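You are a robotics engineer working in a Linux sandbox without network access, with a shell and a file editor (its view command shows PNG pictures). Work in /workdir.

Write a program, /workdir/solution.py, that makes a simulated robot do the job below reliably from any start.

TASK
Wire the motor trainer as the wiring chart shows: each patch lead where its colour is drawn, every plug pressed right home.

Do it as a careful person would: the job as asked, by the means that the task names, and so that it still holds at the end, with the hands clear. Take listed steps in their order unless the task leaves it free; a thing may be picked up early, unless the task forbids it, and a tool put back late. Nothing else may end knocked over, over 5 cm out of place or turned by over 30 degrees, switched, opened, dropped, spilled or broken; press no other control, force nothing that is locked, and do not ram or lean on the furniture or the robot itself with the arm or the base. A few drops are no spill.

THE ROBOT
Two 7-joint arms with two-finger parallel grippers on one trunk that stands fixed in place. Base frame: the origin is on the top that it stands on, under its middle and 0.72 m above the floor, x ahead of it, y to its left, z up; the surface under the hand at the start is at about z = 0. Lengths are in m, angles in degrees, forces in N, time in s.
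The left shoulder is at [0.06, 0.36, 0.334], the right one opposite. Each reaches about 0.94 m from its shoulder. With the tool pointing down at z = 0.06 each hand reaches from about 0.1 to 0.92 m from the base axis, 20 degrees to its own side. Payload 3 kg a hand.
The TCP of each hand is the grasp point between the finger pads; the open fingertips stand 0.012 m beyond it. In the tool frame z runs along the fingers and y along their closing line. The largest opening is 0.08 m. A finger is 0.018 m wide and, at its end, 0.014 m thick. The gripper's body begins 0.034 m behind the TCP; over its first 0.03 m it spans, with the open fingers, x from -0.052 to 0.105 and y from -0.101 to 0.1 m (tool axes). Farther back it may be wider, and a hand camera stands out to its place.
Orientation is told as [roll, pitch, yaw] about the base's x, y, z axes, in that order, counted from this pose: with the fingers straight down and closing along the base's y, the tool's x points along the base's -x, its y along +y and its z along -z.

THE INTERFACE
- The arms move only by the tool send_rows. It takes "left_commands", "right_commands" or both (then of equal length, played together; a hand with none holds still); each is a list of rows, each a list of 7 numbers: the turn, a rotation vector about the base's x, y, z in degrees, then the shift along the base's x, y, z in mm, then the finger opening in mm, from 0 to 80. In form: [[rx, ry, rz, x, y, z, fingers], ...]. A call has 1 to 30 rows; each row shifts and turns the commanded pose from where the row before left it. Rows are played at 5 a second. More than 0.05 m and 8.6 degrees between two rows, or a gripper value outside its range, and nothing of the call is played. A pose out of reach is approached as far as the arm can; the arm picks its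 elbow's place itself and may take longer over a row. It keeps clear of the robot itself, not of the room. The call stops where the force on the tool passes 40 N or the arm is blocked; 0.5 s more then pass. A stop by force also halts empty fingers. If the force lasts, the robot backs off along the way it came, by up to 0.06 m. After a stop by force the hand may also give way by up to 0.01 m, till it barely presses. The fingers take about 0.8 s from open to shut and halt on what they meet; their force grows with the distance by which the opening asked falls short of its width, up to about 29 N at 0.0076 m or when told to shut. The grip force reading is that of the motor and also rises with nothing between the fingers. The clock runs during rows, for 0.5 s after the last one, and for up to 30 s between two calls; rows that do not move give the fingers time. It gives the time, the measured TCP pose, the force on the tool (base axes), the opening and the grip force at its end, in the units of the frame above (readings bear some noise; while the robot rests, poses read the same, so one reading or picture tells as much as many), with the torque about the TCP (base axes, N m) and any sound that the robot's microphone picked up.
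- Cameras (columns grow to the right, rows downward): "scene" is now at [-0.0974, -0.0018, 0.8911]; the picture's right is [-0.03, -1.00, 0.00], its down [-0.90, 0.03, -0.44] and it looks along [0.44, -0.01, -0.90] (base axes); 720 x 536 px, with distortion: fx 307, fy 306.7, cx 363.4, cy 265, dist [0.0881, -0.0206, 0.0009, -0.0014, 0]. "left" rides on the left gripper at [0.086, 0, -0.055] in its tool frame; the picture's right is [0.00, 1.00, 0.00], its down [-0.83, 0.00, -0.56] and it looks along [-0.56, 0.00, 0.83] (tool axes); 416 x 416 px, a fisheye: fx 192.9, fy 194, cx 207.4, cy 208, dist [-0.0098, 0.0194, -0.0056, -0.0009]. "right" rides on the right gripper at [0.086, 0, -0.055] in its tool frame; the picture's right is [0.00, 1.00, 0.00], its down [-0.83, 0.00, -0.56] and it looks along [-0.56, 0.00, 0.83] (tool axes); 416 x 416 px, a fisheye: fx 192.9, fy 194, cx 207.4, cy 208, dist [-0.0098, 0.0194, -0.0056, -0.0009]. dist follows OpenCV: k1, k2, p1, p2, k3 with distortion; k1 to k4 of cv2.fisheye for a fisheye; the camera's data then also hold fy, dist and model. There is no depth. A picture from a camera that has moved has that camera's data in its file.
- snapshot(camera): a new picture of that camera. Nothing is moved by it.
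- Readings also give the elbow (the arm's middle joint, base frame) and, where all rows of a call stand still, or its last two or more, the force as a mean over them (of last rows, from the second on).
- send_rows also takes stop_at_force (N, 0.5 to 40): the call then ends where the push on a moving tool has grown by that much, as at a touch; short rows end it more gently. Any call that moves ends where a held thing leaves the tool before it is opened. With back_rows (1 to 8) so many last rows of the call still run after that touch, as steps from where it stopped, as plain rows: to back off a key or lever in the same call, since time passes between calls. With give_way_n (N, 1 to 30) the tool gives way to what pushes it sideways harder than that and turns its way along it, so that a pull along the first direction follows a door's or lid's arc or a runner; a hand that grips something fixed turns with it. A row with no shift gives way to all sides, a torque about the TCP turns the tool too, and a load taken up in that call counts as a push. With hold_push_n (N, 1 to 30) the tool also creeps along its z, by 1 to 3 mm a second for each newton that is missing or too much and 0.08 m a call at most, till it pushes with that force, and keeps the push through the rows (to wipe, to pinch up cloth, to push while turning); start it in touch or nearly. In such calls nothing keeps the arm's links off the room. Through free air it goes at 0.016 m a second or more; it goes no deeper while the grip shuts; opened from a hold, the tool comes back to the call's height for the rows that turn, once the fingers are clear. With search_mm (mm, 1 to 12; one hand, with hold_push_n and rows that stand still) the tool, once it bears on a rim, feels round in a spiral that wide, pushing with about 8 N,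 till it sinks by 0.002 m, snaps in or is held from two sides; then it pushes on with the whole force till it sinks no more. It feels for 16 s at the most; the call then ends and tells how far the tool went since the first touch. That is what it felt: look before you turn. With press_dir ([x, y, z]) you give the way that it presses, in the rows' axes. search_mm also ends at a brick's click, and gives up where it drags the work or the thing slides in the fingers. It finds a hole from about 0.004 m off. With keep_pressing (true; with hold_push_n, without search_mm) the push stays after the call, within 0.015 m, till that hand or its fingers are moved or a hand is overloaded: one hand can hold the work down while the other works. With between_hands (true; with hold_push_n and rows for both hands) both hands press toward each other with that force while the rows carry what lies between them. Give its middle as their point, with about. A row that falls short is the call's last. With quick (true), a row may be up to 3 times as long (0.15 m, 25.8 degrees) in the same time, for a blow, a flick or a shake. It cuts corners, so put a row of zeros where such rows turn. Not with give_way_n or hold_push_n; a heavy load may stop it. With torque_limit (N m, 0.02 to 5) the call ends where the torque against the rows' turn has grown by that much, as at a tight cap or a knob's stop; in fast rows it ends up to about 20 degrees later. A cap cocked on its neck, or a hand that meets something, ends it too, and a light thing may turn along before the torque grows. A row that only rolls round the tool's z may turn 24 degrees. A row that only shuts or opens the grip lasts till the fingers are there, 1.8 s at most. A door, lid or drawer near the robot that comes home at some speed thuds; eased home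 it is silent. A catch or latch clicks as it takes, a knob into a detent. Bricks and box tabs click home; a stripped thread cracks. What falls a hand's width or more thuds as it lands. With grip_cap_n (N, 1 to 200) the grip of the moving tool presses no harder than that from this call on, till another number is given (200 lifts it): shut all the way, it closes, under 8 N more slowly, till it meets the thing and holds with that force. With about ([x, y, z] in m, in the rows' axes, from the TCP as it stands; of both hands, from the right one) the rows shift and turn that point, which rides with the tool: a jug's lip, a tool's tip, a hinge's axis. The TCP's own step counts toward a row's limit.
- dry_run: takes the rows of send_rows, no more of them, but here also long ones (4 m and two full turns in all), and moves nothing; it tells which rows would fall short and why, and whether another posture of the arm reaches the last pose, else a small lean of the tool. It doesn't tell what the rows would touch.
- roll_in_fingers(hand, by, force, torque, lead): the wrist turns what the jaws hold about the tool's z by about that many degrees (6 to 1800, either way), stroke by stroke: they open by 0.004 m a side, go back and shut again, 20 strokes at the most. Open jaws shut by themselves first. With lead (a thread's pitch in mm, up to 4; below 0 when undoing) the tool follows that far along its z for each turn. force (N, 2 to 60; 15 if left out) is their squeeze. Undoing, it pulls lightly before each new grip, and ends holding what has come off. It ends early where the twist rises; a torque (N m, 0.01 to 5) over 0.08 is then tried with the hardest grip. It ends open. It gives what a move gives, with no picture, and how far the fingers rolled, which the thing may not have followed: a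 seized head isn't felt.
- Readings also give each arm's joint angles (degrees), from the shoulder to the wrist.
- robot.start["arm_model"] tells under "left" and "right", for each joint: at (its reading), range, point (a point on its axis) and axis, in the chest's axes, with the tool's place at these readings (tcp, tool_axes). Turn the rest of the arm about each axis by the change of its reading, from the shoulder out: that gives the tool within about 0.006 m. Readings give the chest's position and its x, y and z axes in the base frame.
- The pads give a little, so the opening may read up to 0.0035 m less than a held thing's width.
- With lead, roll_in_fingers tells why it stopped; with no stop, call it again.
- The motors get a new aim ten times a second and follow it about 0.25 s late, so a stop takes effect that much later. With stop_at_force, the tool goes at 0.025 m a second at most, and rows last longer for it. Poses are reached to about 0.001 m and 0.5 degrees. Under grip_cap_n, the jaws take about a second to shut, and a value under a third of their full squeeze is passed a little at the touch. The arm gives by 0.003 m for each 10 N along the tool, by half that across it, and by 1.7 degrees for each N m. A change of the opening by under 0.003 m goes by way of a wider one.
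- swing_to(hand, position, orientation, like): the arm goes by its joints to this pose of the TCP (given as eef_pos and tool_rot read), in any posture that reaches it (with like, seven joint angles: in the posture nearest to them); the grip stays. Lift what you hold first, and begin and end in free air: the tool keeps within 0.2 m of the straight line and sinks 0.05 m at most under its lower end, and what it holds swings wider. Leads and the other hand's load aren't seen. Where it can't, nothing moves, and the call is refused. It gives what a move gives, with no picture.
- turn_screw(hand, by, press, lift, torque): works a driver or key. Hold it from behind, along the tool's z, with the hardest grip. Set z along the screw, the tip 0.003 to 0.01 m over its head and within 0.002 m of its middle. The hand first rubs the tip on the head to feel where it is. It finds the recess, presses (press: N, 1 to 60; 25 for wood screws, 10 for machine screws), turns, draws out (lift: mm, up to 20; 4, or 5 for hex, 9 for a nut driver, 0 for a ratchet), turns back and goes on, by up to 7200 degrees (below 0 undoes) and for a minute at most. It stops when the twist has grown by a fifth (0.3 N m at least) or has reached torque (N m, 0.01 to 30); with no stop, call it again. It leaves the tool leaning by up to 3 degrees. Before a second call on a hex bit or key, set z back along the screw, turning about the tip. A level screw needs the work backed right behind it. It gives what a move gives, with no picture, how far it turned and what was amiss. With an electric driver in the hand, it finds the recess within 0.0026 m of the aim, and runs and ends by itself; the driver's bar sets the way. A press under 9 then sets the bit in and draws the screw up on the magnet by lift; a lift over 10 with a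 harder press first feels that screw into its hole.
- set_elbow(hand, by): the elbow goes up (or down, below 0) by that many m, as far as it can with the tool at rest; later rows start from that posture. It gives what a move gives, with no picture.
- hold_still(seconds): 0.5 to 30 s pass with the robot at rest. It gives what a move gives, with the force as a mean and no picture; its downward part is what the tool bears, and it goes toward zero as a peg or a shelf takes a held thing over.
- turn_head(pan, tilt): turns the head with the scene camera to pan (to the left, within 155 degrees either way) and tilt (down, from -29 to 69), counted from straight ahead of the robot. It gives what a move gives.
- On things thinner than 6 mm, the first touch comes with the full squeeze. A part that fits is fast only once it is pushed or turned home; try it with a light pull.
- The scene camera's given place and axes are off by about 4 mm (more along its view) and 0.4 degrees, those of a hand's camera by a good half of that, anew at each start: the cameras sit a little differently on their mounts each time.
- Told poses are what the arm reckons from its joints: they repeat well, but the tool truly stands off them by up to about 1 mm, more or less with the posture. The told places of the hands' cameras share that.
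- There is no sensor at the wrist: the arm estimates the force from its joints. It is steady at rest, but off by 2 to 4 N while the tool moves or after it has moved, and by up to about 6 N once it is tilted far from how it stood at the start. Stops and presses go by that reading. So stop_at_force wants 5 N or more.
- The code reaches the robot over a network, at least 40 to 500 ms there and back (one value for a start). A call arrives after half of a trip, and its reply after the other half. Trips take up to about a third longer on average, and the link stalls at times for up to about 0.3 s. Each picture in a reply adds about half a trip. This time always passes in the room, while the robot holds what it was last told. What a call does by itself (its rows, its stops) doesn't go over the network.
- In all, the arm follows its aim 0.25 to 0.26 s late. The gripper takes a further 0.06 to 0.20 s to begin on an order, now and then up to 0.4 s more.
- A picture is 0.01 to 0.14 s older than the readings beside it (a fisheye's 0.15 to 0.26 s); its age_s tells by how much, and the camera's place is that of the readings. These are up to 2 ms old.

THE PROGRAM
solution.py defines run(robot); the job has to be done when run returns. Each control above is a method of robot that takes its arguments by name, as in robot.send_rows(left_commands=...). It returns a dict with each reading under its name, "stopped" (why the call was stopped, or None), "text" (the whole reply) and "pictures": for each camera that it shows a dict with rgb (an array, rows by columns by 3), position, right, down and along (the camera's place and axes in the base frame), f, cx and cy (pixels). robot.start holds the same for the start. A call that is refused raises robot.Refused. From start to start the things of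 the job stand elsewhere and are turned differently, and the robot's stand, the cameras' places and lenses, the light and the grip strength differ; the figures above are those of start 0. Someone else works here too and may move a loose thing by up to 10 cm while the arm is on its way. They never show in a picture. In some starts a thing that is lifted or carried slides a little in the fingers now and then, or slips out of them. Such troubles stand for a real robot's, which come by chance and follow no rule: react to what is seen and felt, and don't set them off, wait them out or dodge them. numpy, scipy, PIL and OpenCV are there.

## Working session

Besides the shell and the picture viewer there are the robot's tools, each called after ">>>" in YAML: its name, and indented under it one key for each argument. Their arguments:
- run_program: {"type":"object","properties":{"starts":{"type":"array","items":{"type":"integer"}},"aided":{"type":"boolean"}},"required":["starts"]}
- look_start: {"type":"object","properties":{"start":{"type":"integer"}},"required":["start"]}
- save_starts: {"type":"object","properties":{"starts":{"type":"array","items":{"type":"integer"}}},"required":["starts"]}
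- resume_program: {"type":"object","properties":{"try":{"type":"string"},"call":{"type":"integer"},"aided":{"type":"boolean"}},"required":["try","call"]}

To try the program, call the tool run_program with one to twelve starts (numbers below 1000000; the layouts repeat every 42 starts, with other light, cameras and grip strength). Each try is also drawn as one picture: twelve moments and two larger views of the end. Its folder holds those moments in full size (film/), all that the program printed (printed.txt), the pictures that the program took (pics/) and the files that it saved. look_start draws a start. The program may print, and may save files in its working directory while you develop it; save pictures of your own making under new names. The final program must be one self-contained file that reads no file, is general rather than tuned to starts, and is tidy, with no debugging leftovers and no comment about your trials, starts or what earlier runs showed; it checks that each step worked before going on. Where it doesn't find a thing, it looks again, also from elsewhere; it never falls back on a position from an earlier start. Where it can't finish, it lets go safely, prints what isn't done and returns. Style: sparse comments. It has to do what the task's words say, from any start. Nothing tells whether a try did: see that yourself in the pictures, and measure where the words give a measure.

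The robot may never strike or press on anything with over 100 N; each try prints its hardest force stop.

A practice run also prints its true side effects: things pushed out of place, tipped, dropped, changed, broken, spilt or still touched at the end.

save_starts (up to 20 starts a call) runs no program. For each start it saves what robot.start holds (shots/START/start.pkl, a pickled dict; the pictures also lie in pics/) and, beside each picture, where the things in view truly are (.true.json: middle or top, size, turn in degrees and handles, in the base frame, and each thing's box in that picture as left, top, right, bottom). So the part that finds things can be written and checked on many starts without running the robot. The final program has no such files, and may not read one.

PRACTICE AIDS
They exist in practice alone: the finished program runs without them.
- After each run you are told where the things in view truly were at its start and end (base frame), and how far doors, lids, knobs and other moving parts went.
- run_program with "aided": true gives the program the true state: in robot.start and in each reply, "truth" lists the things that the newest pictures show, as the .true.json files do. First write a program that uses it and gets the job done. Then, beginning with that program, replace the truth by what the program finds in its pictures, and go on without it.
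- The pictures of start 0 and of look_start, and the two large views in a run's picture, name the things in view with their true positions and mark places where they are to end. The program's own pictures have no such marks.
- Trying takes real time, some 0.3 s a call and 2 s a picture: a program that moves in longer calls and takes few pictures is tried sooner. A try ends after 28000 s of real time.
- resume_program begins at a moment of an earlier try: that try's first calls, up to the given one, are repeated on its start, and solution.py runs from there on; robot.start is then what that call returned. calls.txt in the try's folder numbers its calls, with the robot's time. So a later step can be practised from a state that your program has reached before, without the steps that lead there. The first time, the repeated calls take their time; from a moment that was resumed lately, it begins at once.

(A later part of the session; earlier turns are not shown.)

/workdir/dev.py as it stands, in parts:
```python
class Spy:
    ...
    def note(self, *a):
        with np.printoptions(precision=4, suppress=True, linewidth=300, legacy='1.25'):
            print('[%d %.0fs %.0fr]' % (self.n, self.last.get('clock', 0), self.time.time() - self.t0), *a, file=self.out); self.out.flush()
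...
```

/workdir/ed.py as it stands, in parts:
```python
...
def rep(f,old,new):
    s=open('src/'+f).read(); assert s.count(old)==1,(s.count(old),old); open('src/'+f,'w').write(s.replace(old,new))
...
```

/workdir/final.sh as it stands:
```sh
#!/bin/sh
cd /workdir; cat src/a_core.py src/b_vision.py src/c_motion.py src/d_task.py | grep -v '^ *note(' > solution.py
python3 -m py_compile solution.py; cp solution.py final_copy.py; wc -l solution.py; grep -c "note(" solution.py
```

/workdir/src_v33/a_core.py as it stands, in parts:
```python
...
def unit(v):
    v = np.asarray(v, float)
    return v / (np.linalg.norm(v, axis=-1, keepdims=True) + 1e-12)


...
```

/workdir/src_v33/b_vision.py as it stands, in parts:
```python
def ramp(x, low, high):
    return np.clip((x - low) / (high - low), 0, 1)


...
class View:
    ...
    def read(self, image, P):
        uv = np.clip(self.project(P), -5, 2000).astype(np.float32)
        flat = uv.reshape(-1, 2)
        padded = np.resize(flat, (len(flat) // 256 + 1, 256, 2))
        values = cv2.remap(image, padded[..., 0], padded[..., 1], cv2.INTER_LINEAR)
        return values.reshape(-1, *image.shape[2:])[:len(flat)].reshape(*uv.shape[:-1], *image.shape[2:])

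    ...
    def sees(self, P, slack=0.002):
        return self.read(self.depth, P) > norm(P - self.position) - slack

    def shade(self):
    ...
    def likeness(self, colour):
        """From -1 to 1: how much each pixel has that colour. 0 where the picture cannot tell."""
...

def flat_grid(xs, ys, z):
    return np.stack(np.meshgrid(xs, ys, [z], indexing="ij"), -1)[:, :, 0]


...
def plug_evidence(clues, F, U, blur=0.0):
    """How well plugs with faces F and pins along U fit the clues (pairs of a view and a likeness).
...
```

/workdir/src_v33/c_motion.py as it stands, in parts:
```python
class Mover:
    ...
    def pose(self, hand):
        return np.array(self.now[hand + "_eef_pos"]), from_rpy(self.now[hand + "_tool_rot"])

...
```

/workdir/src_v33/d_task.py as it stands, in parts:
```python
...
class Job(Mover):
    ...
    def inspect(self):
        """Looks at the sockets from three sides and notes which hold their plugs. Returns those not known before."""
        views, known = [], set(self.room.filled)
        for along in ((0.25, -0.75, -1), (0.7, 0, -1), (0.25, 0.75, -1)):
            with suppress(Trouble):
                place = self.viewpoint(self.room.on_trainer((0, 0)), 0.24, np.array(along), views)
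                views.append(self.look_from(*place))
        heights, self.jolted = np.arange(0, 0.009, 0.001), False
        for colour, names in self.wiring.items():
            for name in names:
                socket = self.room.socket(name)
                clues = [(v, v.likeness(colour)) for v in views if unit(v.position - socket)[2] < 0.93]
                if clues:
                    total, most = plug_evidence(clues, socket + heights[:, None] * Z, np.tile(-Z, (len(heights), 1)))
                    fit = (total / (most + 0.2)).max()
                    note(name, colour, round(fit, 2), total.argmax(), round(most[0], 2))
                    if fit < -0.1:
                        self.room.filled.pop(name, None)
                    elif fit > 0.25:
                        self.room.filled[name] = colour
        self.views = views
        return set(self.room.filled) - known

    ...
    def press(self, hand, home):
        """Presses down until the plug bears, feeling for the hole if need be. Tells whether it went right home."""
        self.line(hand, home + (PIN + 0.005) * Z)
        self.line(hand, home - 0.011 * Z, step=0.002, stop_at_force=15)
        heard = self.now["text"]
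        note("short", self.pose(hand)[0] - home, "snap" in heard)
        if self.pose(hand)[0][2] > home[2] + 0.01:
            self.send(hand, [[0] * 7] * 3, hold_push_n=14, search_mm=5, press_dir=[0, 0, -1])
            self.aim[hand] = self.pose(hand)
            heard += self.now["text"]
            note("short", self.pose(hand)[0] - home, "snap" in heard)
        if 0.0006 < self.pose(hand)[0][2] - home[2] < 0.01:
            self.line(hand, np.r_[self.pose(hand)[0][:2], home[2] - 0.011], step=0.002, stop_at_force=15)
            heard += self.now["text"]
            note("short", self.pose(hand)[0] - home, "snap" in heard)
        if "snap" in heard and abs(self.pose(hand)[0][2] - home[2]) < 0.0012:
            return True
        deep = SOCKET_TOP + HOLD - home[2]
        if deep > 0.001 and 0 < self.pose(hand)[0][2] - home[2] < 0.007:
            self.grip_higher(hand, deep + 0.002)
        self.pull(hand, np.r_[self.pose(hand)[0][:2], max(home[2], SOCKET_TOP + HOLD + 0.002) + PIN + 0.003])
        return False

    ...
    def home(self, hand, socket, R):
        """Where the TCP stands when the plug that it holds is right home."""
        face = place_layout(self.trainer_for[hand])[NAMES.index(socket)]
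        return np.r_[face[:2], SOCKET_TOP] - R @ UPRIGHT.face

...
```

View /workdir/v/a.png

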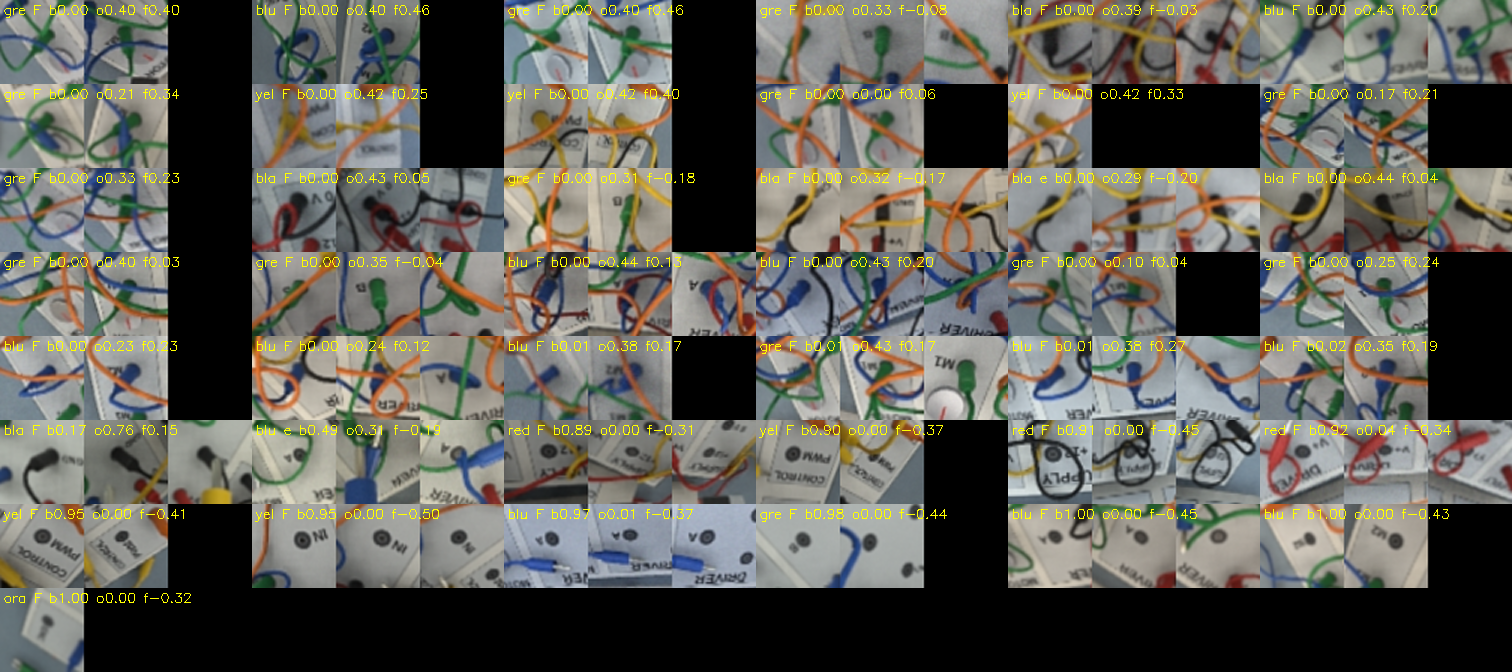

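```bash
cd /workdir && python3 - <<'EOF'
from ed import *
rep('d_task.py','''        heights, self.jolted = np.arange(0, 0.009, 0.001), False
        for colour, names in self.wiring.items():
            for name in names:
                socket = self.room.socket(name)
                clues = [(v, v.likeness(colour)) for v in views if unit(v.position - socket)[2] < 0.93]
                if clues:
                    total, most = plug_evidence(clues, socket + heights[:, None] * Z, np.tile(-Z, (len(heights), 1)))
                    fit = (total / (most + 0.2)).max()
                    note(name, colour, round(fit, 2), total.argmax(), round(most[0], 2))
                    if fit < -0.1:
                        self.room.filled.pop(name, None)
                    elif fit > 0.25:
                        self.room.filled[name] = colour
        self.views = views
''','''        for colour, names in self.wiring.items():
            for name in names:
                socket = self.room.socket(name)
                shares = [over_socket(v, socket, colour) for v in views if unit(v.position - socket)[2] < 0.93]
                bare, coloured = np.mean(shares or [(0, 0)], 0)
                note(name, colour, round(bare, 2), len(shares), round(coloured, 2))
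                if bare > 0.35:
                    self.room.filled.pop(name, None)
                elif bare < 0.1 and coloured > 0.2:
                    self.room.filled[name] = colour
        self.views, self.jolted = views, False
''')
rep('b_vision.py','''def flat_grid(xs, ys, z):
''','''def over_socket(view, socket, colour):
    """How much of the place of a seated plug shows the bare face behind it, and how much the plug's colour."""
    side = unit(np.cross(Z, socket - view.position))
    P = np.array([socket + up * Z + by * side for up in np.arange(0.012, 0.027, 0.002) for by in (-0.002, 0, 0.002)])
    _, saturation, value = view.shade()
    bare = ramp(view.read(value, P), 0.4, 0.6) * ramp(view.read(saturation, P), 0.3, 0.2)
    return np.mean([bare, view.read(view.likeness(colour), P) > 0] * view.sees(P), 1)


def flat_grid(xs, ys, z):
''')
rep('d_task.py','''        if 0.0006 < self.pose(hand)[0][2] - home[2] < 0.01:
''','''        if "snap" not in heard and 0.0006 < self.pose(hand)[0][2] - home[2] < 0.01:
''')
rep('d_task.py','''        if "snap" in heard and abs(self.pose(hand)[0][2] - home[2]) < 0.0012:
''','''        if "snap" in heard and abs(self.pose(hand)[0][2] - home[2]) < 0.00075:
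''')
EOF
grep -h -A3 'short \[.* 0.01[0-9]*\] False' runs/04[45]_*/trace.txt | grep short | sed 's/.*short//' | paste -sd' ' | sed 's/\[[^]]* \([-0-9.]*\) *\]/\1/g' | fold -w 200; sh tr.sh runs/045_start58 585 700 170 | cut -c1-170 | head -70
```

```text
 0.0157 False   True  0.0155 False  -0.0001 True  0.0156 False  0.0002 True  0.0151 False  0.0001 True  0.0157 False  0.0003 True  0.0161 False  0.0039 False  0.0157 False  0.0044 False  0.0164 False 
 0.0018 False  0.0151 False  0.0056 False  0.0157 False  0.0023 False  0.0158 False  0.0003 True  0.0156 False  -0.0001 True  0.0146 False  0.0004 True  0.0139 False  0.0002 True  0.0156 False   True 
 0.0161 False  0.0001 True  0.0151 False  0.0002 True  0.0146 False  0.0004 True  0.0152 False   True  0.0149 False  0.0028 False  0.0154 False  0.0031 False  0.0155 False   True  0.0158 False  0.0001
 True  0.0159 False  0.0051 False  0.0145 False  -0.0002 True  0.0146 False   True  0.0149 False  -0.0001 True  0.0156 False  0.0003 True  0.0153 False   True  0.0155 False  -0.0002 True  0.0141 False
  0.0001 True  0.0156 False   True  0.0155 False  0.0001 True  0.0156 False  0.0001 True  0.0151 False  0.0001 True  0.0149 False  0.0001 True  0.0156 False   True  0.0137 False  -0.0002 True  0.0156 
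False  -0.0002 True  0.0148 False   True  0.0152 False  -0.0002 True  0.0145 False  -0.0001 True  0.0142 False  0.0002 True  0.0159 False  0.0004 True  0.0159 False  0.0002 True  0.0151 False  0.0031 
False  0.0158 False   True  0.0144 False  -0.0002 True  0.0142 False  -0.0001 True  0.0158 False   True  0.0158 False  0.0003 True  0.0151 False  0.0026 False  0.0149 False   False  0.0156 False  0.00
27 False  0.0153 False  -0.0003 True  0.0155 False  -0.0003 True  0.0155 False  0.0001 True  0.0158 False  0.0003 True  0.0149 False  -0.0002 True  0.0156 False   True  0.0152 False  0.0001 True  0.01
46 False  0.0002 True  0.0146 False  0.0029 False  0.0153 False  0.0003 True  0.0148 False  0.0003 True  0.0156 False   True  0.0152 False  0.0003 True  0.0154 False   False
[585 1016s] insert>feel_home>line l [0.3434, 0.057, 0.0854] [0, 0, -60] F [2.9, -0.5, -0.2] gap 0.0115 
[586 1020s] insert>feel_home>line l [0.3433, 0.0568, 0.0701] [0, 0, -60] F [2.7, -0.4, 2.3] gap 0.0115 the force on the tool changed by as much as was asked; the 
[587 1020s] insert>feel_home>line l [0.343, 0.057, 0.0771] [0, 0, -60] F [2.0, -0.4, -2.8] gap 0.0115 
[587 1020s] felt [-0.0022 -0.0019]
[588 1021s] insert>press>line l [0.3538, 0.048, 0.075] [0, 0, -60] F [0.5, 0.5, -0.4] gap 0.0115 
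[589 1025s] insert>press>line l [0.3547, 0.0479, 0.0539] [0, 0, -60] F [2.2, 0.6, 1.4] gap 0.0115 heard: snap the force on the tool changed by as much as was asked; the 
[589 1025s] short [0.0006 0.0004 0.0001] True
[590 1026s] insert>let_go>grip l [0.3539, 0.0478, 0.0542] [0, 0, -60] F [0.9, 0.4, 0.4] gap 0.0203 
[591 1028s] insert>let_go>ease>line l [0.3535, 0.0481, 0.0783] [0, 0, -60] F [1.5, -0.6, -2.7] gap 0.0203 
[592 1030s] insert>let_go>ease>line l [0.3388, 0.074, 0.1134] [0, 0, -60] F [2.4, -0.5, -1.6] gap 0.0203 
[593 1037s] insert>let_go>rise>ease>line l [0.3382, 0.0738, 0.2654] [0, 0, -60] F [0.3, -0.9, -2.5] gap 0.0203 
[595 1038s] snap 87 left insert>let_go
[598 1048s] choose>locate>survey>swing>travel><genexpr> r [0.6307, -0.2354, 0.4261] [-12, -14, -19] F [1.3, -0.8, -0.8] gap 0.0217 
[599 1050s] choose>locate>survey>swing>travel><genexpr> r [0.2335, 0.2662, 0.1837] [-1, 1, 12] F [1.1, -1.3, -0.4] gap 0.0217 
[601 1052s] snap 88 right choose>locate>survey
[601 1052s] TROUBLE no free way for the right arm
[604 1065s] choose>locate>survey>swing>travel><genexpr> l [0.2141, 0.7876, 0.5299] [-2, 4, 61] F [1.9, 0.8, -0.4] gap 0.0203 
[605 1068s] choose>locate>survey>swing>travel><genexpr> l [0.2347, 0.1578, 0.5054] [10, 16, 4] F [2.5, -0.1, -1.2] gap 0.0203 
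[606 1070s] choose>locate>survey>swing>travel><genexpr> l [0.0409, -0.1056, 0.15] [4, 33, -17] F [3.9, -2.3, -2.7] gap 0.0203 
[608 1071s] snap 89 left choose>locate>survey
[608 1071s] TROUBLE no free way for the left arm
[608 1071s] TROUBLE no free way for the left arm
[608 1071s] TROUBLE no free way for the left arm
[608 1071s] TROUBLE no free way for the left arm
[608 1071s] TROUBLE no free way for the left arm
[608 1071s] TROUBLE no free way for the left arm
[608 1071s] TROUBLE no free way for the left arm
[608 1071s] ===== black
[608 1071s] black [(([-0.1497,  0.2703,  0.0059]), ([ 0.462 , -0.8566, -0.2298]), 0.46)]
[608 1071s] cost 4.030411386606614 None
[609 1102s] aim_at>go_above>grip l [0.0409, -0.1056, 0.1501] [4, 33, -17] F [3.4, -1.9, -2.0] gap 0.0245 
[609 1102s] TROUBLE no free way for the left arm
[610 1106s] recover>withdraw>ease>line l [0.0666, -0.1176, 0.1915] [4, 33, -17] F [2.3, -2.0, -2.7] gap 0.0245 
[611 1108s] recover>withdraw>grip l [0.0661, -0.1173, 0.1913] [4, 33, -17] F [1.7, -1.8, -2.8] gap 0.0794 
[615 1120s] choose>locate>survey>swing>travel><genexpr> r [0.6028, -0.512, 0.4786] [-5, -16, -42] F [0.5, -1.9, 0.0] gap 0.0217 
[616 1121s] choose>locate>survey>swing>travel><genexpr> r [0.6291, -0.1713, 0.4155] [0, -15, -29] F [0.9, -0.5, 0.2] gap 0.0217 
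[617 1123s] choose>locate>survey>swing>travel><genexpr> r [0.2746, 0.2977, 0.1683] [9, 10, -18] F [2.6, 0.4, 0.2] gap 0.0217 
[619 1125s] snap 90 right choose>locate>survey
[623 1135s] choose>locate>survey>swing>travel><genexpr> l [0.3581, 0.3707, 0.1439] [-5, 24, 10] F [2.9, 0.1, -1.3] gap 0.0794 
[625 1136s] snap 91 left choose>locate>survey
[627 1142s] choose><genexpr>>lies_on>swing>travel><genexpr> r [0.3581, -0.7596, 0.4985] [-4, -4, -58] F [0.7, -1.6, 0.2] gap 0.0217 
[628 1145s] choose><genexpr>>lies_on>swing>travel><genexpr> r [0.3822, -0.0937, 0.4027] [-4, -21, -31] F [0.7, -1.6, 0.7] gap 0.0217 
[629 1147s] choose><genexpr>>lies_on>swing>travel><genexpr> r [0.2857, 0.3029, 0.0897] [0, -2, -26] F [1.5, -0.4, 1.3] gap 0.0217 
[631 1148s] snap 92 right choose><genexpr>>lies_on
[631 1148s] CROSS black 1.5 yellow 1
[631 1148s] ===== yellow
[631 1148s] yellow [(([0.2085, 0.3277, 0.0075]), ([-0.9954, -0.0904, -0.0318]), 0.83), (([0.2065, 0.3574, 0.0085]), ([-0.9964, -0.0842,  0.0105]), 0.83)]
[631 1148s] cost 5.354456659521407 None
[632 1150s] aim_at>go_above>grip r [0.2858, 0.3027, 0.0904] [0, -2, -26] F [0.2, -1.0, 0.6] gap 0.0164 
[633 1152s] aim_at>go_above>swing>travel><genexpr> r [0.3505, 0.2411, 0.195] [0, -2, -19] F [1.0, -0.6, 0.8] gap 0.0164 
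[634 1158s] aim_at>go_above>swing>travel><genexpr> r [0.2138, 0.3278, 0.0784] [0, -10, -175] F [1.2, -0.4, 0.4] gap 0.0164 
[636 1158s] snap 93 right aim_at
[637 1161s] aim_at>go_above>swing>travel><genexpr> r [0.2747, 0.2381, 0.3573] [0, -12, -175] F [1.3, 0.0, -0.1] gap 0.0164 
[638 1163s] aim_at>go_above>swing>travel><genexpr> r [0.2298, 0.3295, 0.0785] [0, -22, -175] F [1.8, -2.0, 1.0] gap 0.0164 
[640 1164s] snap 94 right aim_at
[641 1167s] aim_at>go_above>swing>travel><genexpr> r [0.3002, 0.1548, 0.2332] [0, -16, -175] F [0.8, 0.1, 0.0] gap 0.0164 
[642 1169s] aim_at>go_above>swing>travel><genexpr> r [0.2178, 0.3288, 0.0751] [0, -13, -175] F [2.0, -1.4, 1.3] gap 0.0164 
[644 1170s] snap 95 right aim_at
[645 1171s] pick>line r [0.2305, 0.3296, 0.0375] [0, -12, -175] F [1.5, -1.8, 1.0] gap 0.0164 
[646 1173s] pick>line r [0.2306, 0.3297, 0.0148] [0, -12, -175] F [0.4, -1.0, 1.6] gap 0.0164 
[647 1174s] pick>grip r [0.2305, 0.3296, 0.0147] [0, -11, -175] F [0.3, -1.1, 0.7] gap 0.0105 
[648 1175s] pick>line r [0.2293, 0.3299, 0.0552] [0, -11, -175] F [2.3, 0.2, -0.2] gap 0.0105 
[649 1176s] pick>rise>line r [0.2301, 0.3294, 0.11] [0, -11, -175] F [1.4, -1.1, -0.5] gap 0.0105 
[650 1180s] put_down>travel><genexpr> r [0.2461, 0.1708, 0.1294] [0, -11, -133] F [0.4, -1.1, 0.7] gap 0.0105 
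[651 1180s] put_down>travel><genexpr> r [0.205, 0.1426, 0.1198] [0, -12, -120] F [0.7, 0.3, 0.5] gap 0.0105 
[652 1182s] put_down>through r [0.205, 0.143, 0.0305] [0, -12, -120] F [0.4, -1.5, 1.1] gap 0.0105 
[653 1184s] put_down>line r [0.2047, 0.1422, 0.0158] [0, -12, -120] F [1.2, -1.3, 0.7] gap 0.0105 
[654 1185s] put_down>let_go>grip r [0.2047, 0.1421, 0.0157] [0, -12, -120] F [1.6, -1.2, 1.2] gap 0.0196 
[655 1186s] put_down>let_go>ease>line r [0.2054, 0.1427, 0.0404] [0, -12, -120] F [0.8, -0.9, 0.3] gap 0.0196 
[656 1191s] put_down>let_go>rise>ease>line r [0.2051, 0.1421, 0.1397] [0, -12, -120] F [1.4, -0.6, 0.1] gap 0.0196 
```

```bash
cd /workdir && python3 lg.py "045_58:601,608,1007,1010,1013,1019" 3 1.2; sed -n 345,492p src/b_vision.py
```

```text
        most = most + seen.sum(1)
    return total, most


def cord_evidence(clues, F, U):
    """From -1 to 1: whether a cord leaves the rear end rather than the pin."""
    total, most = 0, 1e-6
    for view, like in clues:
        side = unit(np.cross(U, F - view.position))[:, None]
        for along, sign in ((-0.040, 1), (-0.046, 1), (0.012, -1), (0.021, -1)):
            P = (F + along * U)[:, None] + side * np.linspace(-1, 1, 5)[:, None] * (0.003 if sign > 0 else 0.002)
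            seen = view.sees(P[:, 2])
            total, most = total + sign * seen * view.read(like, P).max(1), most + seen
    return total / most


def tilted(u, angles):
    """Directions turned from u sideways and upward by small angles (radians)."""
    up, side = frame(u, Z if abs(u[2]) < 0.9 else X).T[:2]
    return unit(u + angles[:, :1] * side + angles[:, 1:] * up)


class Plug:
    def __init__(self, face, pin, score=0.0):
        self.face, self.pin, self.score = face, pin, score

    def at(self, along):
        return self.face + np.multiply.outer(along, self.pin)

    @property
    def middle(self):
        return self.at(-BODY / 2)


def resting(room, F, U):
    """Favours plugs that lie on the table or the trainer, and forbids plugs inside them."""
    ends = F[:, None] + np.array([PIN, 0, -BODY])[:, None] * U[:, None]
    over = np.minimum(ends[..., 2], room.trainer_distance(ends))
    over = over - np.array([0.002, RADIUS, RADIUS]) * np.sqrt(1.0001 - U[:, 2:] ** 2)
    lowest = over.min(1)
    return np.minimum(lowest, 0) * 60 - 0.1 * ramp(lowest, 0, 0.008) - 0.1 * ramp(np.abs(U[:, 2]), 0, 0.5)


def fit_plug(clues, plug, room):
    def unpack(x):
        U = tilted(plug.pin, x[:, 3:])
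        return plug.middle + x[:, :3] + U * BODY / 2, U

    def score(x, blur):
        return plug_evidence(clues, *unpack(x), blur)[0] + resting(room, *unpack(x))

    x, _ = climb(lambda x: score(x, 0.002), np.zeros(5), [0.002] * 3 + [0.15] * 2, 5, 80)
    x, _ = climb(lambda x: score(x, 0), x, [0.001] * 3 + [0.08] * 2, 7, 80)
    F, U = unpack(x[None])
    total, most = plug_evidence(clues, F, U)
    score = total / np.maximum(most + 0.1, 0.8) + resting(room, F, U) + 0.15 * (cord_evidence(clues, F, U) - 0.7)
    return Plug(F[0], U[0], float(score[0]))


def thick_spots(clues, room, within, heights):
    """Points at these heights where the colour is as thick as a plug's body."""
    seeds = []
    for view, like in clues:
        row, column = np.nonzero((like > 0.3) & (view.depth > 0.07))
        rays = view.camera.grid[row, column] @ view.axes
        rays = rays[rays[:, 2] < -0.15]
        P = view.position + rays[:, None] * ((heights - view.position[2]) / rays[:, 2:])[..., None]
        seeds.append(P[view.sees(P)])
    P = np.concatenate(seeds)
    P = P[np.unique(np.round(P / 0.003), axis=0, return_index=True)[1]]
    P = P[within(P) & (room.distance(P) > 0.002)]
    ring = np.exp(2j * np.pi * np.arange(8) / 8)
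    star = np.r_[0, 0.003 * ring[::2], 0.012 * ring][:, None]
    total, most = np.zeros(len(P)), 0.3 if len(heights) < 3 else 1.0
    for view, like in clues:
        side = unit(np.cross(P - view.position, view.axes[1]))
        up = unit(np.cross(P - view.position, side))
        values = view.read(like, P[:, None] + star.real * side[:, None] + star.imag * up[:, None])
        seen = view.sees(P)
        total, most = total + seen * (values[:, :5].mean(1) - np.maximum(values[:, 5:].mean(1) + 0.3, 0)), most + seen
    thick, picked = total / most, []
    while len(picked) < 40 and len(P) and thick.max() > 0.1:
        picked.append(P[thick.argmax()])
        thick[norm(P - picked[-1]) < 0.007] = -9
    return picked


def find_plugs(views, colour, room, within, count=2, known=()):
    """Loose plugs of a colour other than the known ones. `within` tells for points whether to look there."""
    clues = [(view, np.minimum(view.likeness(colour), 1 - view.printed)) for view in views]

    def explain(plug):
        for view, like in clues:
            blank = np.zeros_like(like)
            view.blot(blank, plug.at(np.linspace(-0.003, -BODY, 8)), 0.0065, 1)
            like[blank > 0] = np.minimum(like[blank > 0], 0)

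    for plug in known:
        explain(plug)
    level = [turn(Z, yaw) @ X for yaw in range(0, 360, 12)]
    steep = [turn(Z, yaw) @ turn(Y, dip) @ X for dip, step in ((0, 20), (30, 24), (-30, 24), (60, 45))
             for yaw in range(0, 360, step)] + [-Z]
    searches = [(np.array([RADIUS, SOCKET_TOP + RADIUS]), level, 0.55)]
    if len(views) > 1:
        searches.append((np.arange(0.008, 0.12, 0.004), steep, 0.45))
    plugs = []
    for heights, ways, enough in searches:
        spots = thick_spots(clues, room, within, heights) if len(plugs) < count else []
        if not spots:
            continue
        U = np.tile(ways, (len(spots) * 3, 1))
        F = np.repeat(spots * 3, len(ways), 0) + U * np.repeat([0.009, 0.014, 0.019], len(U) // 3)[:, None]
        total, most = plug_evidence(clues, F, U, 0.0025)
        value = total / (most + 0.3) + np.maximum(resting(room, F, U), -0.25) + 0.1 * cord_evidence(clues, F, U)
        middles, fits = F - U * BODY / 2, []
        while len(fits) < 2 * count + 2 and value.max() > 0.15:
            i = value.argmax()
            fits.append(fit_plug(clues, Plug(F[i], U[i]), room))
            for middle, pin in ((middles[i], U[i]), (fits[-1].middle, fits[-1].pin)):
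                value[(norm(middles - middle) < 0.012) & (U @ pin > -0.3)] = -9
        for plug in sorted(fits, key=lambda p: -p.score):
            total, most = plug_evidence(clues, plug.face[None], plug.pin[None])
            if len(plugs) < count and min(plug.score, total[0] / (most[0] + 1e-6) + 0.1) > enough:
                plugs.append(plug)
                explain(plug)
    return plugs


def find_cord(views, colour, room, rng):
    """Straight pieces of cord that lie on the table or the trainer, as stand-ins for plugs."""
    x, y, _ = room.trainer
    P = flat_grid(np.arange(0.1, x + 0.26, 0.002), y + np.arange(-0.44, 0.4, 0.002), 0.002).reshape(-1, 3)
    P[room.trainer_distance(P) < 0, 2] += SOCKET_TOP
    seen = np.array([view.sees(P) for view in views])
    likeness = np.array([view.read(np.minimum(view.likeness(colour), -view.printed + 1), P) for view in views])
    P = P[(seen.sum(0) > 1) & (np.where(seen, likeness, 1).min(0) > 0.05)]
    pieces = []
    for point in rng.permutation(P)[:200]:
        near = P[norm(P - point) < 0.013]
        middle = near.mean(0)
        if len(near) > 10 and len(pieces) < 24 and all(norm(middle - piece.at(0.012)) > 0.012 for piece in pieces):
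            sizes, axes = np.linalg.eigh(np.cov(near.T))
            if sizes[1] < 0.002 ** 2 and sizes[2] > 0.006 ** 2:
                pieces += [Plug(middle + 0.0025 * Z - 0.012 * way, way) for way in (axes[:, 2], -axes[:, 2])]
    return pieces
```

View /workdir/v/a.png

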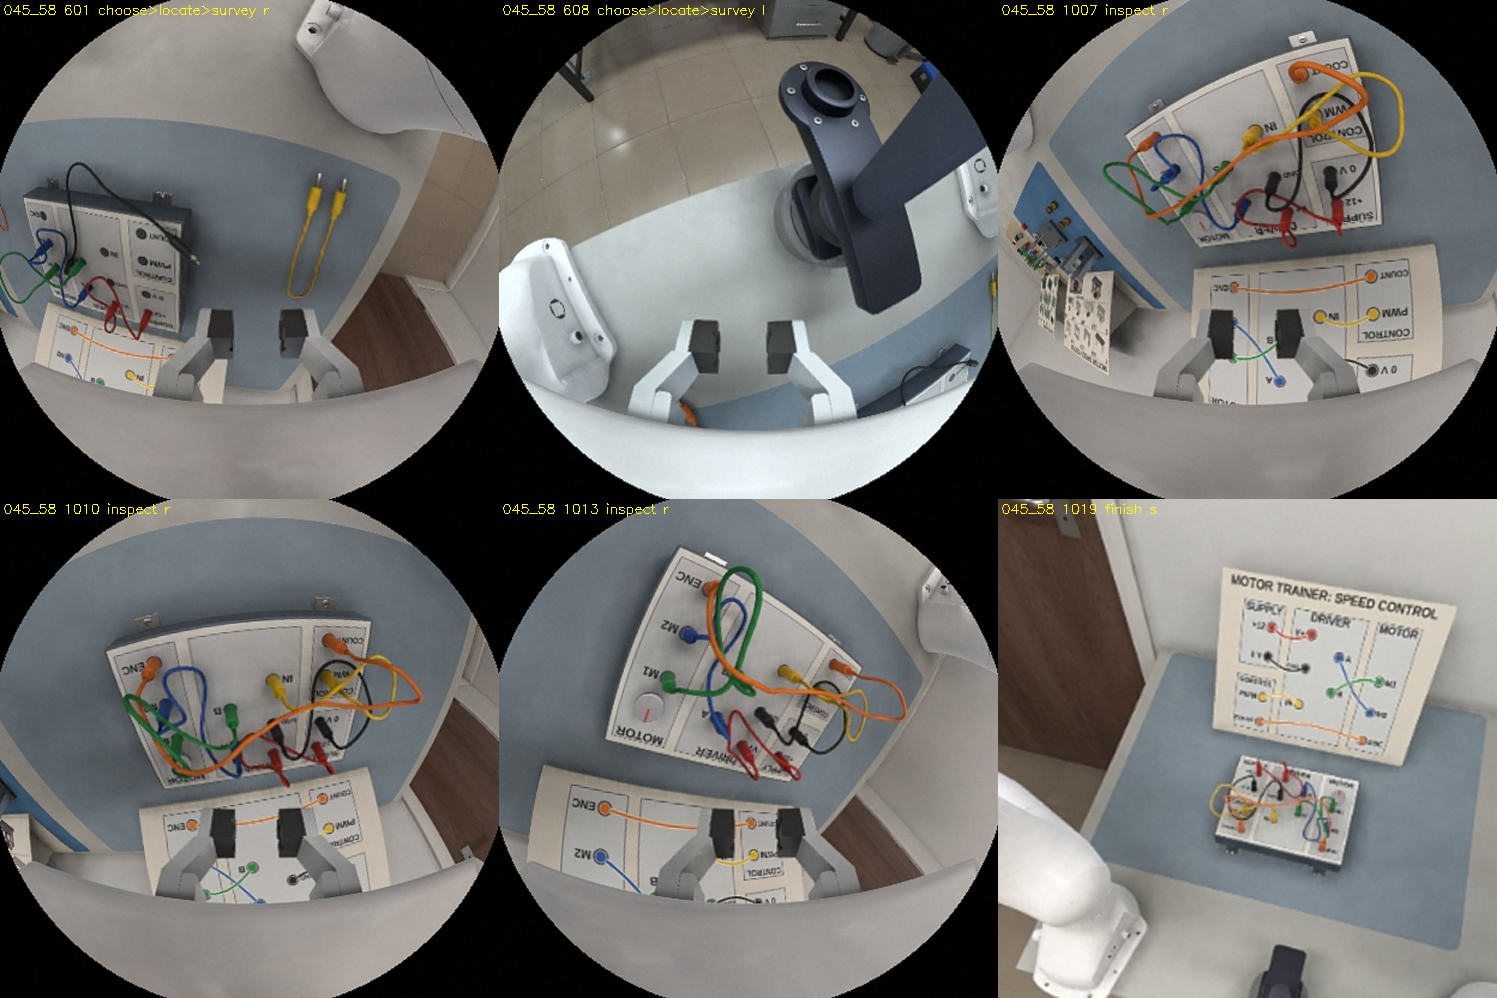

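```bash
cd /workdir && wc -l src/*.py && cat src/a_core.py
```

```text
  256 src/a_core.py
  489 src/b_vision.py
  287 src/c_motion.py
  939 src/d_task.py
 1971 total
"""Wires the motor trainer as its chart shows.

The plugs lie flat and have to go in upright: one hand picks a plug up by its
pin, the other takes it over by the body and presses it into its socket.
"""
from collections import Counter, namedtuple
from contextlib import suppress
from itertools import product

import cv2
import numpy as np
from scipy.optimize import least_squares, linear_sum_assignment
from scipy.spatial.transform import Rotation

X, Y, Z = np.eye(3)
DOWN = np.diag([-1.0, 1.0, -1.0])
EYE = np.array([0.086, 0, -0.055])
HANDS = ("left", "right")
OTHER = {"left": "right", "right": "left"}

# The trainer's face, measured from its middle (x away from the robot, y to the left).
SOCKETS = {
    "+12": (0.0601, 0.0780), "0 V": (0.0221, 0.0779), "PWM": (-0.0360, 0.0777),
    "COUNT": (-0.0739, 0.0776), "V+": (0.0603, 0.0220), "GND": (0.0163, 0.0218),
    "IN": (-0.0357, 0.0216), "A": (0.0384, -0.0221), "B": (-0.0095, -0.0222),
    "M1": (0.0167, -0.0841), "M2": (-0.0272, -0.0843), "ENC": (-0.0712, -0.0845),
}
NAMES = list(SOCKETS)
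LAYOUT = np.array(list(SOCKETS.values()))
SOCKET_TOP, RING_TOP = 0.035, 0.0365
TRAINER_HALF = np.array([0.098, 0.129, 0.035])
ROTOR = np.array([0.050, -0.092])

# The chart repeats the face, enlarged, on a leaning board.
CHART_LEAN, CHART_SCALE, CHART_MIDDLE, CHART_HEIGHT, CHART_WIDTH = 30.0, 1.4, 0.139, 0.303, 0.424

# Hue and saturation of the leads' colours, with the trainer's face taken as white.
HUES = {"red": (0, 0.66), "orange": (22, 0.68), "yellow": (47, 0.64), "green": (137, 0.52), "blue": (-137, 0.58)}
COLOURS = [*HUES, "black"]

# A plug, measured from the front face of its body.
PIN, BODY, CONE, RADIUS = 0.017, 0.028, 0.008, 0.0055
PIN_FELT, CORD = 0.016, 0.27


class Trouble(Exception):
    """A step did not work out."""


def unit(v):
    v = np.asarray(v, float)
    return v / (np.linalg.norm(v, axis=-1, keepdims=True) + 1e-12)


def norm(v):
    return np.linalg.norm(v, axis=-1)


def turn(axis, degrees):
    return Rotation.from_rotvec(unit(axis) * np.radians(degrees)).as_matrix()


def frame(z, x):
    z = unit(z)
    x = unit(x - z * (x @ z))
    return np.array([x, np.cross(z, x), z]).T


def from_rpy(angles):
    return Rotation.from_euler("xyz", angles, degrees=True).as_matrix() @ DOWN


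def angle_between(A, B):
    trace = np.einsum("...ij,...ij->...", A, B)
    return np.degrees(np.arccos(np.clip((trace - 1) / 2, -1, 1)))


def heading(degrees):
    return turn(Z, degrees) @ X


def box_distance(P, low, high):
    d = np.maximum(np.asarray(low) - P, P - np.asarray(high))
    return norm(np.maximum(d, 0)) + np.minimum(d.max(-1), 0)


def post_distance(P, xy, top):
    return np.hypot(norm(P[..., :2] - xy), np.maximum(P[..., 2] - top, 0))


def hand_spheres(gap):
    """Spheres (x, y, z, radius) that fill the gripper, in the tool frame."""
    s = [(x, y, -0.047, 0.013) for x in (-0.008, 0.008) for y in np.linspace(-0.088, 0.088, 11)]
    s += [(0, y, -0.075, 0.031) for y in np.linspace(-0.072, 0.072, 5)]
    s += [(-0.038, y, z, 0.015) for y in (-0.008, 0.008) for z in (-0.053, -0.078)]
    s += [(*EYE, 0.021), (0.06, 0, -0.085, 0.014)]
    s += [(0, 0, -0.13, 0.047), (0, 0.055, -0.135, 0.027), (0, -0.055, -0.135, 0.027)]
    for side in (-1, 1):
        s += [(x, side * (gap / 2 + 0.017), -0.026, 0.009) for x in (-0.003, 0.003)]
        s += [(x, side * (gap / 2 + 0.011), -0.011, 0.007) for x in (-0.003, 0.003)]
        s += [(x, side * (gap / 2 + y), z, 0.004)
              for x in (-0.005, 0.005) for y in (0.004, 0.010) for z in (0.0, 0.008)]
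    return np.array(s)


class Arm:
    """Kinematics of one arm, for many postures at once."""

    def __init__(self, start, hand):
        model = start["arm_model"][hand]
        chest = np.array(start["chest position"])
        axes = np.array(start["chest axes"])
        self.q0 = np.radians(model["at"])
        self.limits = np.radians(model["range"])
        self.mid = self.limits.mean(1)
        self.half = self.limits[:, 1] - self.mid
        self.points = np.array(model["point"]) @ axes + chest
        self.axes = unit(np.array(model["axis"]) @ axes)
        self.tcp = np.array(model["tcp"]) @ axes + chest
        self.tool = (np.array(model["tool_axes"]) @ axes).T
        self.cross = np.array([np.cross(np.eye(3), a) for a in self.axes])
        self.inward = -np.sign(self.points[0, 1])
        self.seeds = np.radians([[q1, q2, q3, 140, q5, 40, 0]
                                 for q1, q2, q3 in ((25, 10, 20), (-25, 35, 75))
                                 for q5 in (-70, 10, 100)])

    def fk(self, Q):
        n = len(Q)
        R, t = np.tile(np.eye(3), (n, 1, 1)), np.zeros((n, 3))
        points, axes = np.empty((n, 7, 3)), np.empty((n, 7, 3))
        for i, K in enumerate(self.cross):
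            points[:, i] = R @ self.points[i] + t
            axes[:, i] = R @ self.axes[i]
            d = (Q[:, i] - self.q0[i])[:, None, None]
            R = R @ (np.eye(3) + np.sin(d) * K + (1 - np.cos(d)) * (K @ K))
            t = points[:, i] - R @ self.points[i]
        return R @ self.tcp + t, R @ self.tool, points, axes

    def ik(self, p, R, Q, steps=24, relax=True):
        """Postures for poses (p, R) from seeds Q, and their margin to the joint limits in degrees."""
        Q = np.array(Q, float)
        for step in range(steps):
            tcp, tool, points, axes = self.fk(Q)
            z = tool[:, :, 2]
            error = np.hstack([p - tcp, 0.3 * (R[:, :, 2] - z)])
            J = np.concatenate([np.cross(axes, tcp[:, None] - points),
                                0.3 * np.cross(axes, z[:, None])], 2)[:, :6]
            drift = np.zeros((len(Q), 6))
            if relax and step < steps - 5:
                u = ((Q - self.mid) / self.half)[:, :6]
                drift = -0.8 * u ** 7 - 0.25 * u * [1, 0.3, 1, 0, 0.3, 0]
            rest = error - np.einsum("nij,ni->nj", J, drift)
            G = np.swapaxes(J, 1, 2) @ J + 1e-4 * np.eye(6)
            dq = drift + (J @ np.linalg.solve(G, rest[..., None]))[..., 0]
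            dq *= np.minimum(1, 0.4 / (np.abs(dq).max(1, keepdims=True) + 1e-9))
            Q[:, :6] = np.clip(Q[:, :6] + dq, *self.limits[:6].T)
        tcp, tool, _, axes = self.fk(Q)
        have, want = tool[:, :, 0], R[:, :, 0]
        roll = np.arctan2((np.cross(have, want) * axes[:, 6]).sum(1), (have * want).sum(1))
        Q[:, 6] = (Q[:, 6] + roll - self.mid[6] + np.pi) % (2 * np.pi) - np.pi + self.mid[6]
        margin = np.degrees((self.half - np.abs(Q - self.mid)).min(1))
        missed = norm(p - tcp) + 0.3 * norm(R[:, :, 2] - tool[:, :, 2]) > 0.002
        return Q, np.where(missed, -90.0, margin)

    def spheres(self, Q, gap):
        """Centres and radii of spheres round the gripper and then round the links."""
        tcp, tool, points, axes = self.fk(Q)
        hand = hand_spheres(gap)
        shoulder, elbow, wrist = points[:, 1], points[:, 3], points[:, 5]
        upper, z = unit(points[:, 2] - shoulder), tool[:, :, 2]
        fore = axes[:, 4] * np.sign(((wrist - elbow) * axes[:, 4]).sum(1))[:, None]
        a, b, c = (self.inward * axes[:, i] for i in (1, 3, 5))
        links = [(tcp - 0.18 * z, 0.05), (tcp - 0.24 * z, 0.047), (wrist, 0.055), (wrist + 0.075 * c, 0.054),
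                 (wrist - 0.08 * fore + 0.08 * c, 0.04), (wrist - 0.16 * fore + 0.05 * c, 0.05),
                 (wrist - 0.24 * fore, 0.06), (wrist - 0.31 * fore, 0.06), (elbow + 0.055 * b, 0.068),
                 (elbow - 0.05 * b, 0.06), (shoulder + 0.19 * upper, 0.065), (shoulder + 0.1 * upper, 0.067),
                 (shoulder + 0.082 * a + 0.01 * Z, 0.068), (shoulder - 0.07 * a, 0.065)]
        centres = np.concatenate([tcp[:, None] + hand[:, :3] @ np.swapaxes(tool, 1, 2),
                                  np.stack([centre for centre, _ in links], 1)], 1)
        return centres, np.r_[hand[:, 3], [radius for _, radius in links]]

    def awkwardness(self, Q):
        tcp, _, points, axes = self.fk(Q)
        J = np.concatenate([np.cross(axes, tcp[:, None] - points), 0.3 * axes], 2)
        weakest = np.sqrt(np.abs(np.linalg.eigvalsh(np.swapaxes(J, 1, 2) @ J)[:, 0]))
        margin = np.degrees(self.half - np.abs(Q - self.mid))
        tight = (np.maximum(1 - margin / [30, 30, 30, 18, 30, 35, 25], 0) ** 2).sum(1)
        twisted = np.maximum(np.abs(Q[:, 2]) - 0.5, 0)
        return 2 * tight + np.maximum(1 - weakest / 0.05, 0) * 2 + np.maximum(0.55 - points[:, 3, 2], 0) * 5 + twisted


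N_HAND = len(hand_spheres(0))
FINGERS = np.arange(N_HAND) >= N_HAND - 24
MARKS = [0, 10, 31]


class Room:
    """What stands in the arms' way."""

    def __init__(self, bases):
        self.bases = bases
        self.trainer = None
        self.chart = None
        self.filled = {}

    def on_trainer(self, xy, z=SOCKET_TOP):
        xy = np.asarray(xy, float)
        flat = np.concatenate([xy, np.zeros_like(xy[..., :1])], -1)
        return flat @ turn(Z, self.trainer[2]).T + [*self.trainer[:2], z]

    def socket(self, name):
        return self.on_trainer(SOCKETS[name])

    def in_trainer_frame(self, P):
        return (P - [*self.trainer[:2], 0]) @ turn(Z, self.trainer[2])

    def trainer_distance(self, P):
        return box_distance(self.in_trainer_frame(P), -TRAINER_HALF, TRAINER_HALF)

    def on_bench(self, P):
        """Whether these points lie well inside the part of the bench that belongs to the job."""
        x, y, _ = self.in_trainer_frame(P).T
        return (P[:, 0] > 0.12).all() and (x < 0.185).all() and (np.abs(y + 0.02) < 0.4).all()

    def chart_frame(self):
        """The middle of the chart's foot, and its axes: up the face, to the left, out of the face."""
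        return np.array([*self.chart[:2], 0]), turn(Z, self.chart[2]) @ turn(Y, CHART_LEAN - 90)

    def chart_distance(self, P):
        foot, axes = self.chart_frame()
        half = CHART_WIDTH / 2
        return box_distance((P - foot) @ axes, (-0.01, -half, -0.2), (CHART_HEIGHT, half, 0))

    def reserve(self, P):
        """Distance from what needs a wider berth: the chart, and the zones that the robot keeps round its bases."""
        zones = [post_distance(P, base[:2], 0.13) - 0.108 for base in self.bases]
        return np.min(zones + ([] if self.chart is None else [self.chart_distance(P) - 0.008]), 0)

    def distance(self, P, skip=None):
        """Distance from the wall, the next workplace, the robot's column and bases, and the work itself."""
        bench = P - (0.33, 0.1, 0) if self.trainer is None else self.in_trainer_frame(P)
        d = np.minimum(0.355 - bench[..., 0], box_distance(bench, (-0.215, -2, -1), (1, -0.47, 0.17)))
        d = np.minimum(d, box_distance(bench, (0.135, -2, -1), (1, -0.47, 0.32)))
        d = np.minimum(d, box_distance(P, (-0.06, -0.04, 0), (0.062, 0.04, 0.16)))
        d = np.minimum(d, box_distance(P, (-0.15, -0.035, 0), (0.03, 0.035, 1.0)))
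        for base in self.bases:
            d = np.minimum(d, post_distance(P, base[:2], 0.26) - 0.072)
        if self.chart is not None:
            d = np.minimum(d, self.chart_distance(P))
        if self.trainer is not None:
            d = np.minimum(d, self.trainer_distance(P))
            d = np.minimum(d, post_distance(P, self.on_trainer(ROTOR)[:2], 0.042) - 0.018)
            for name in self.filled:
                if name != skip:
                    d = np.minimum(d, post_distance(P, self.socket(name)[:2], SOCKET_TOP + 0.032) - RADIUS)
        return d
```

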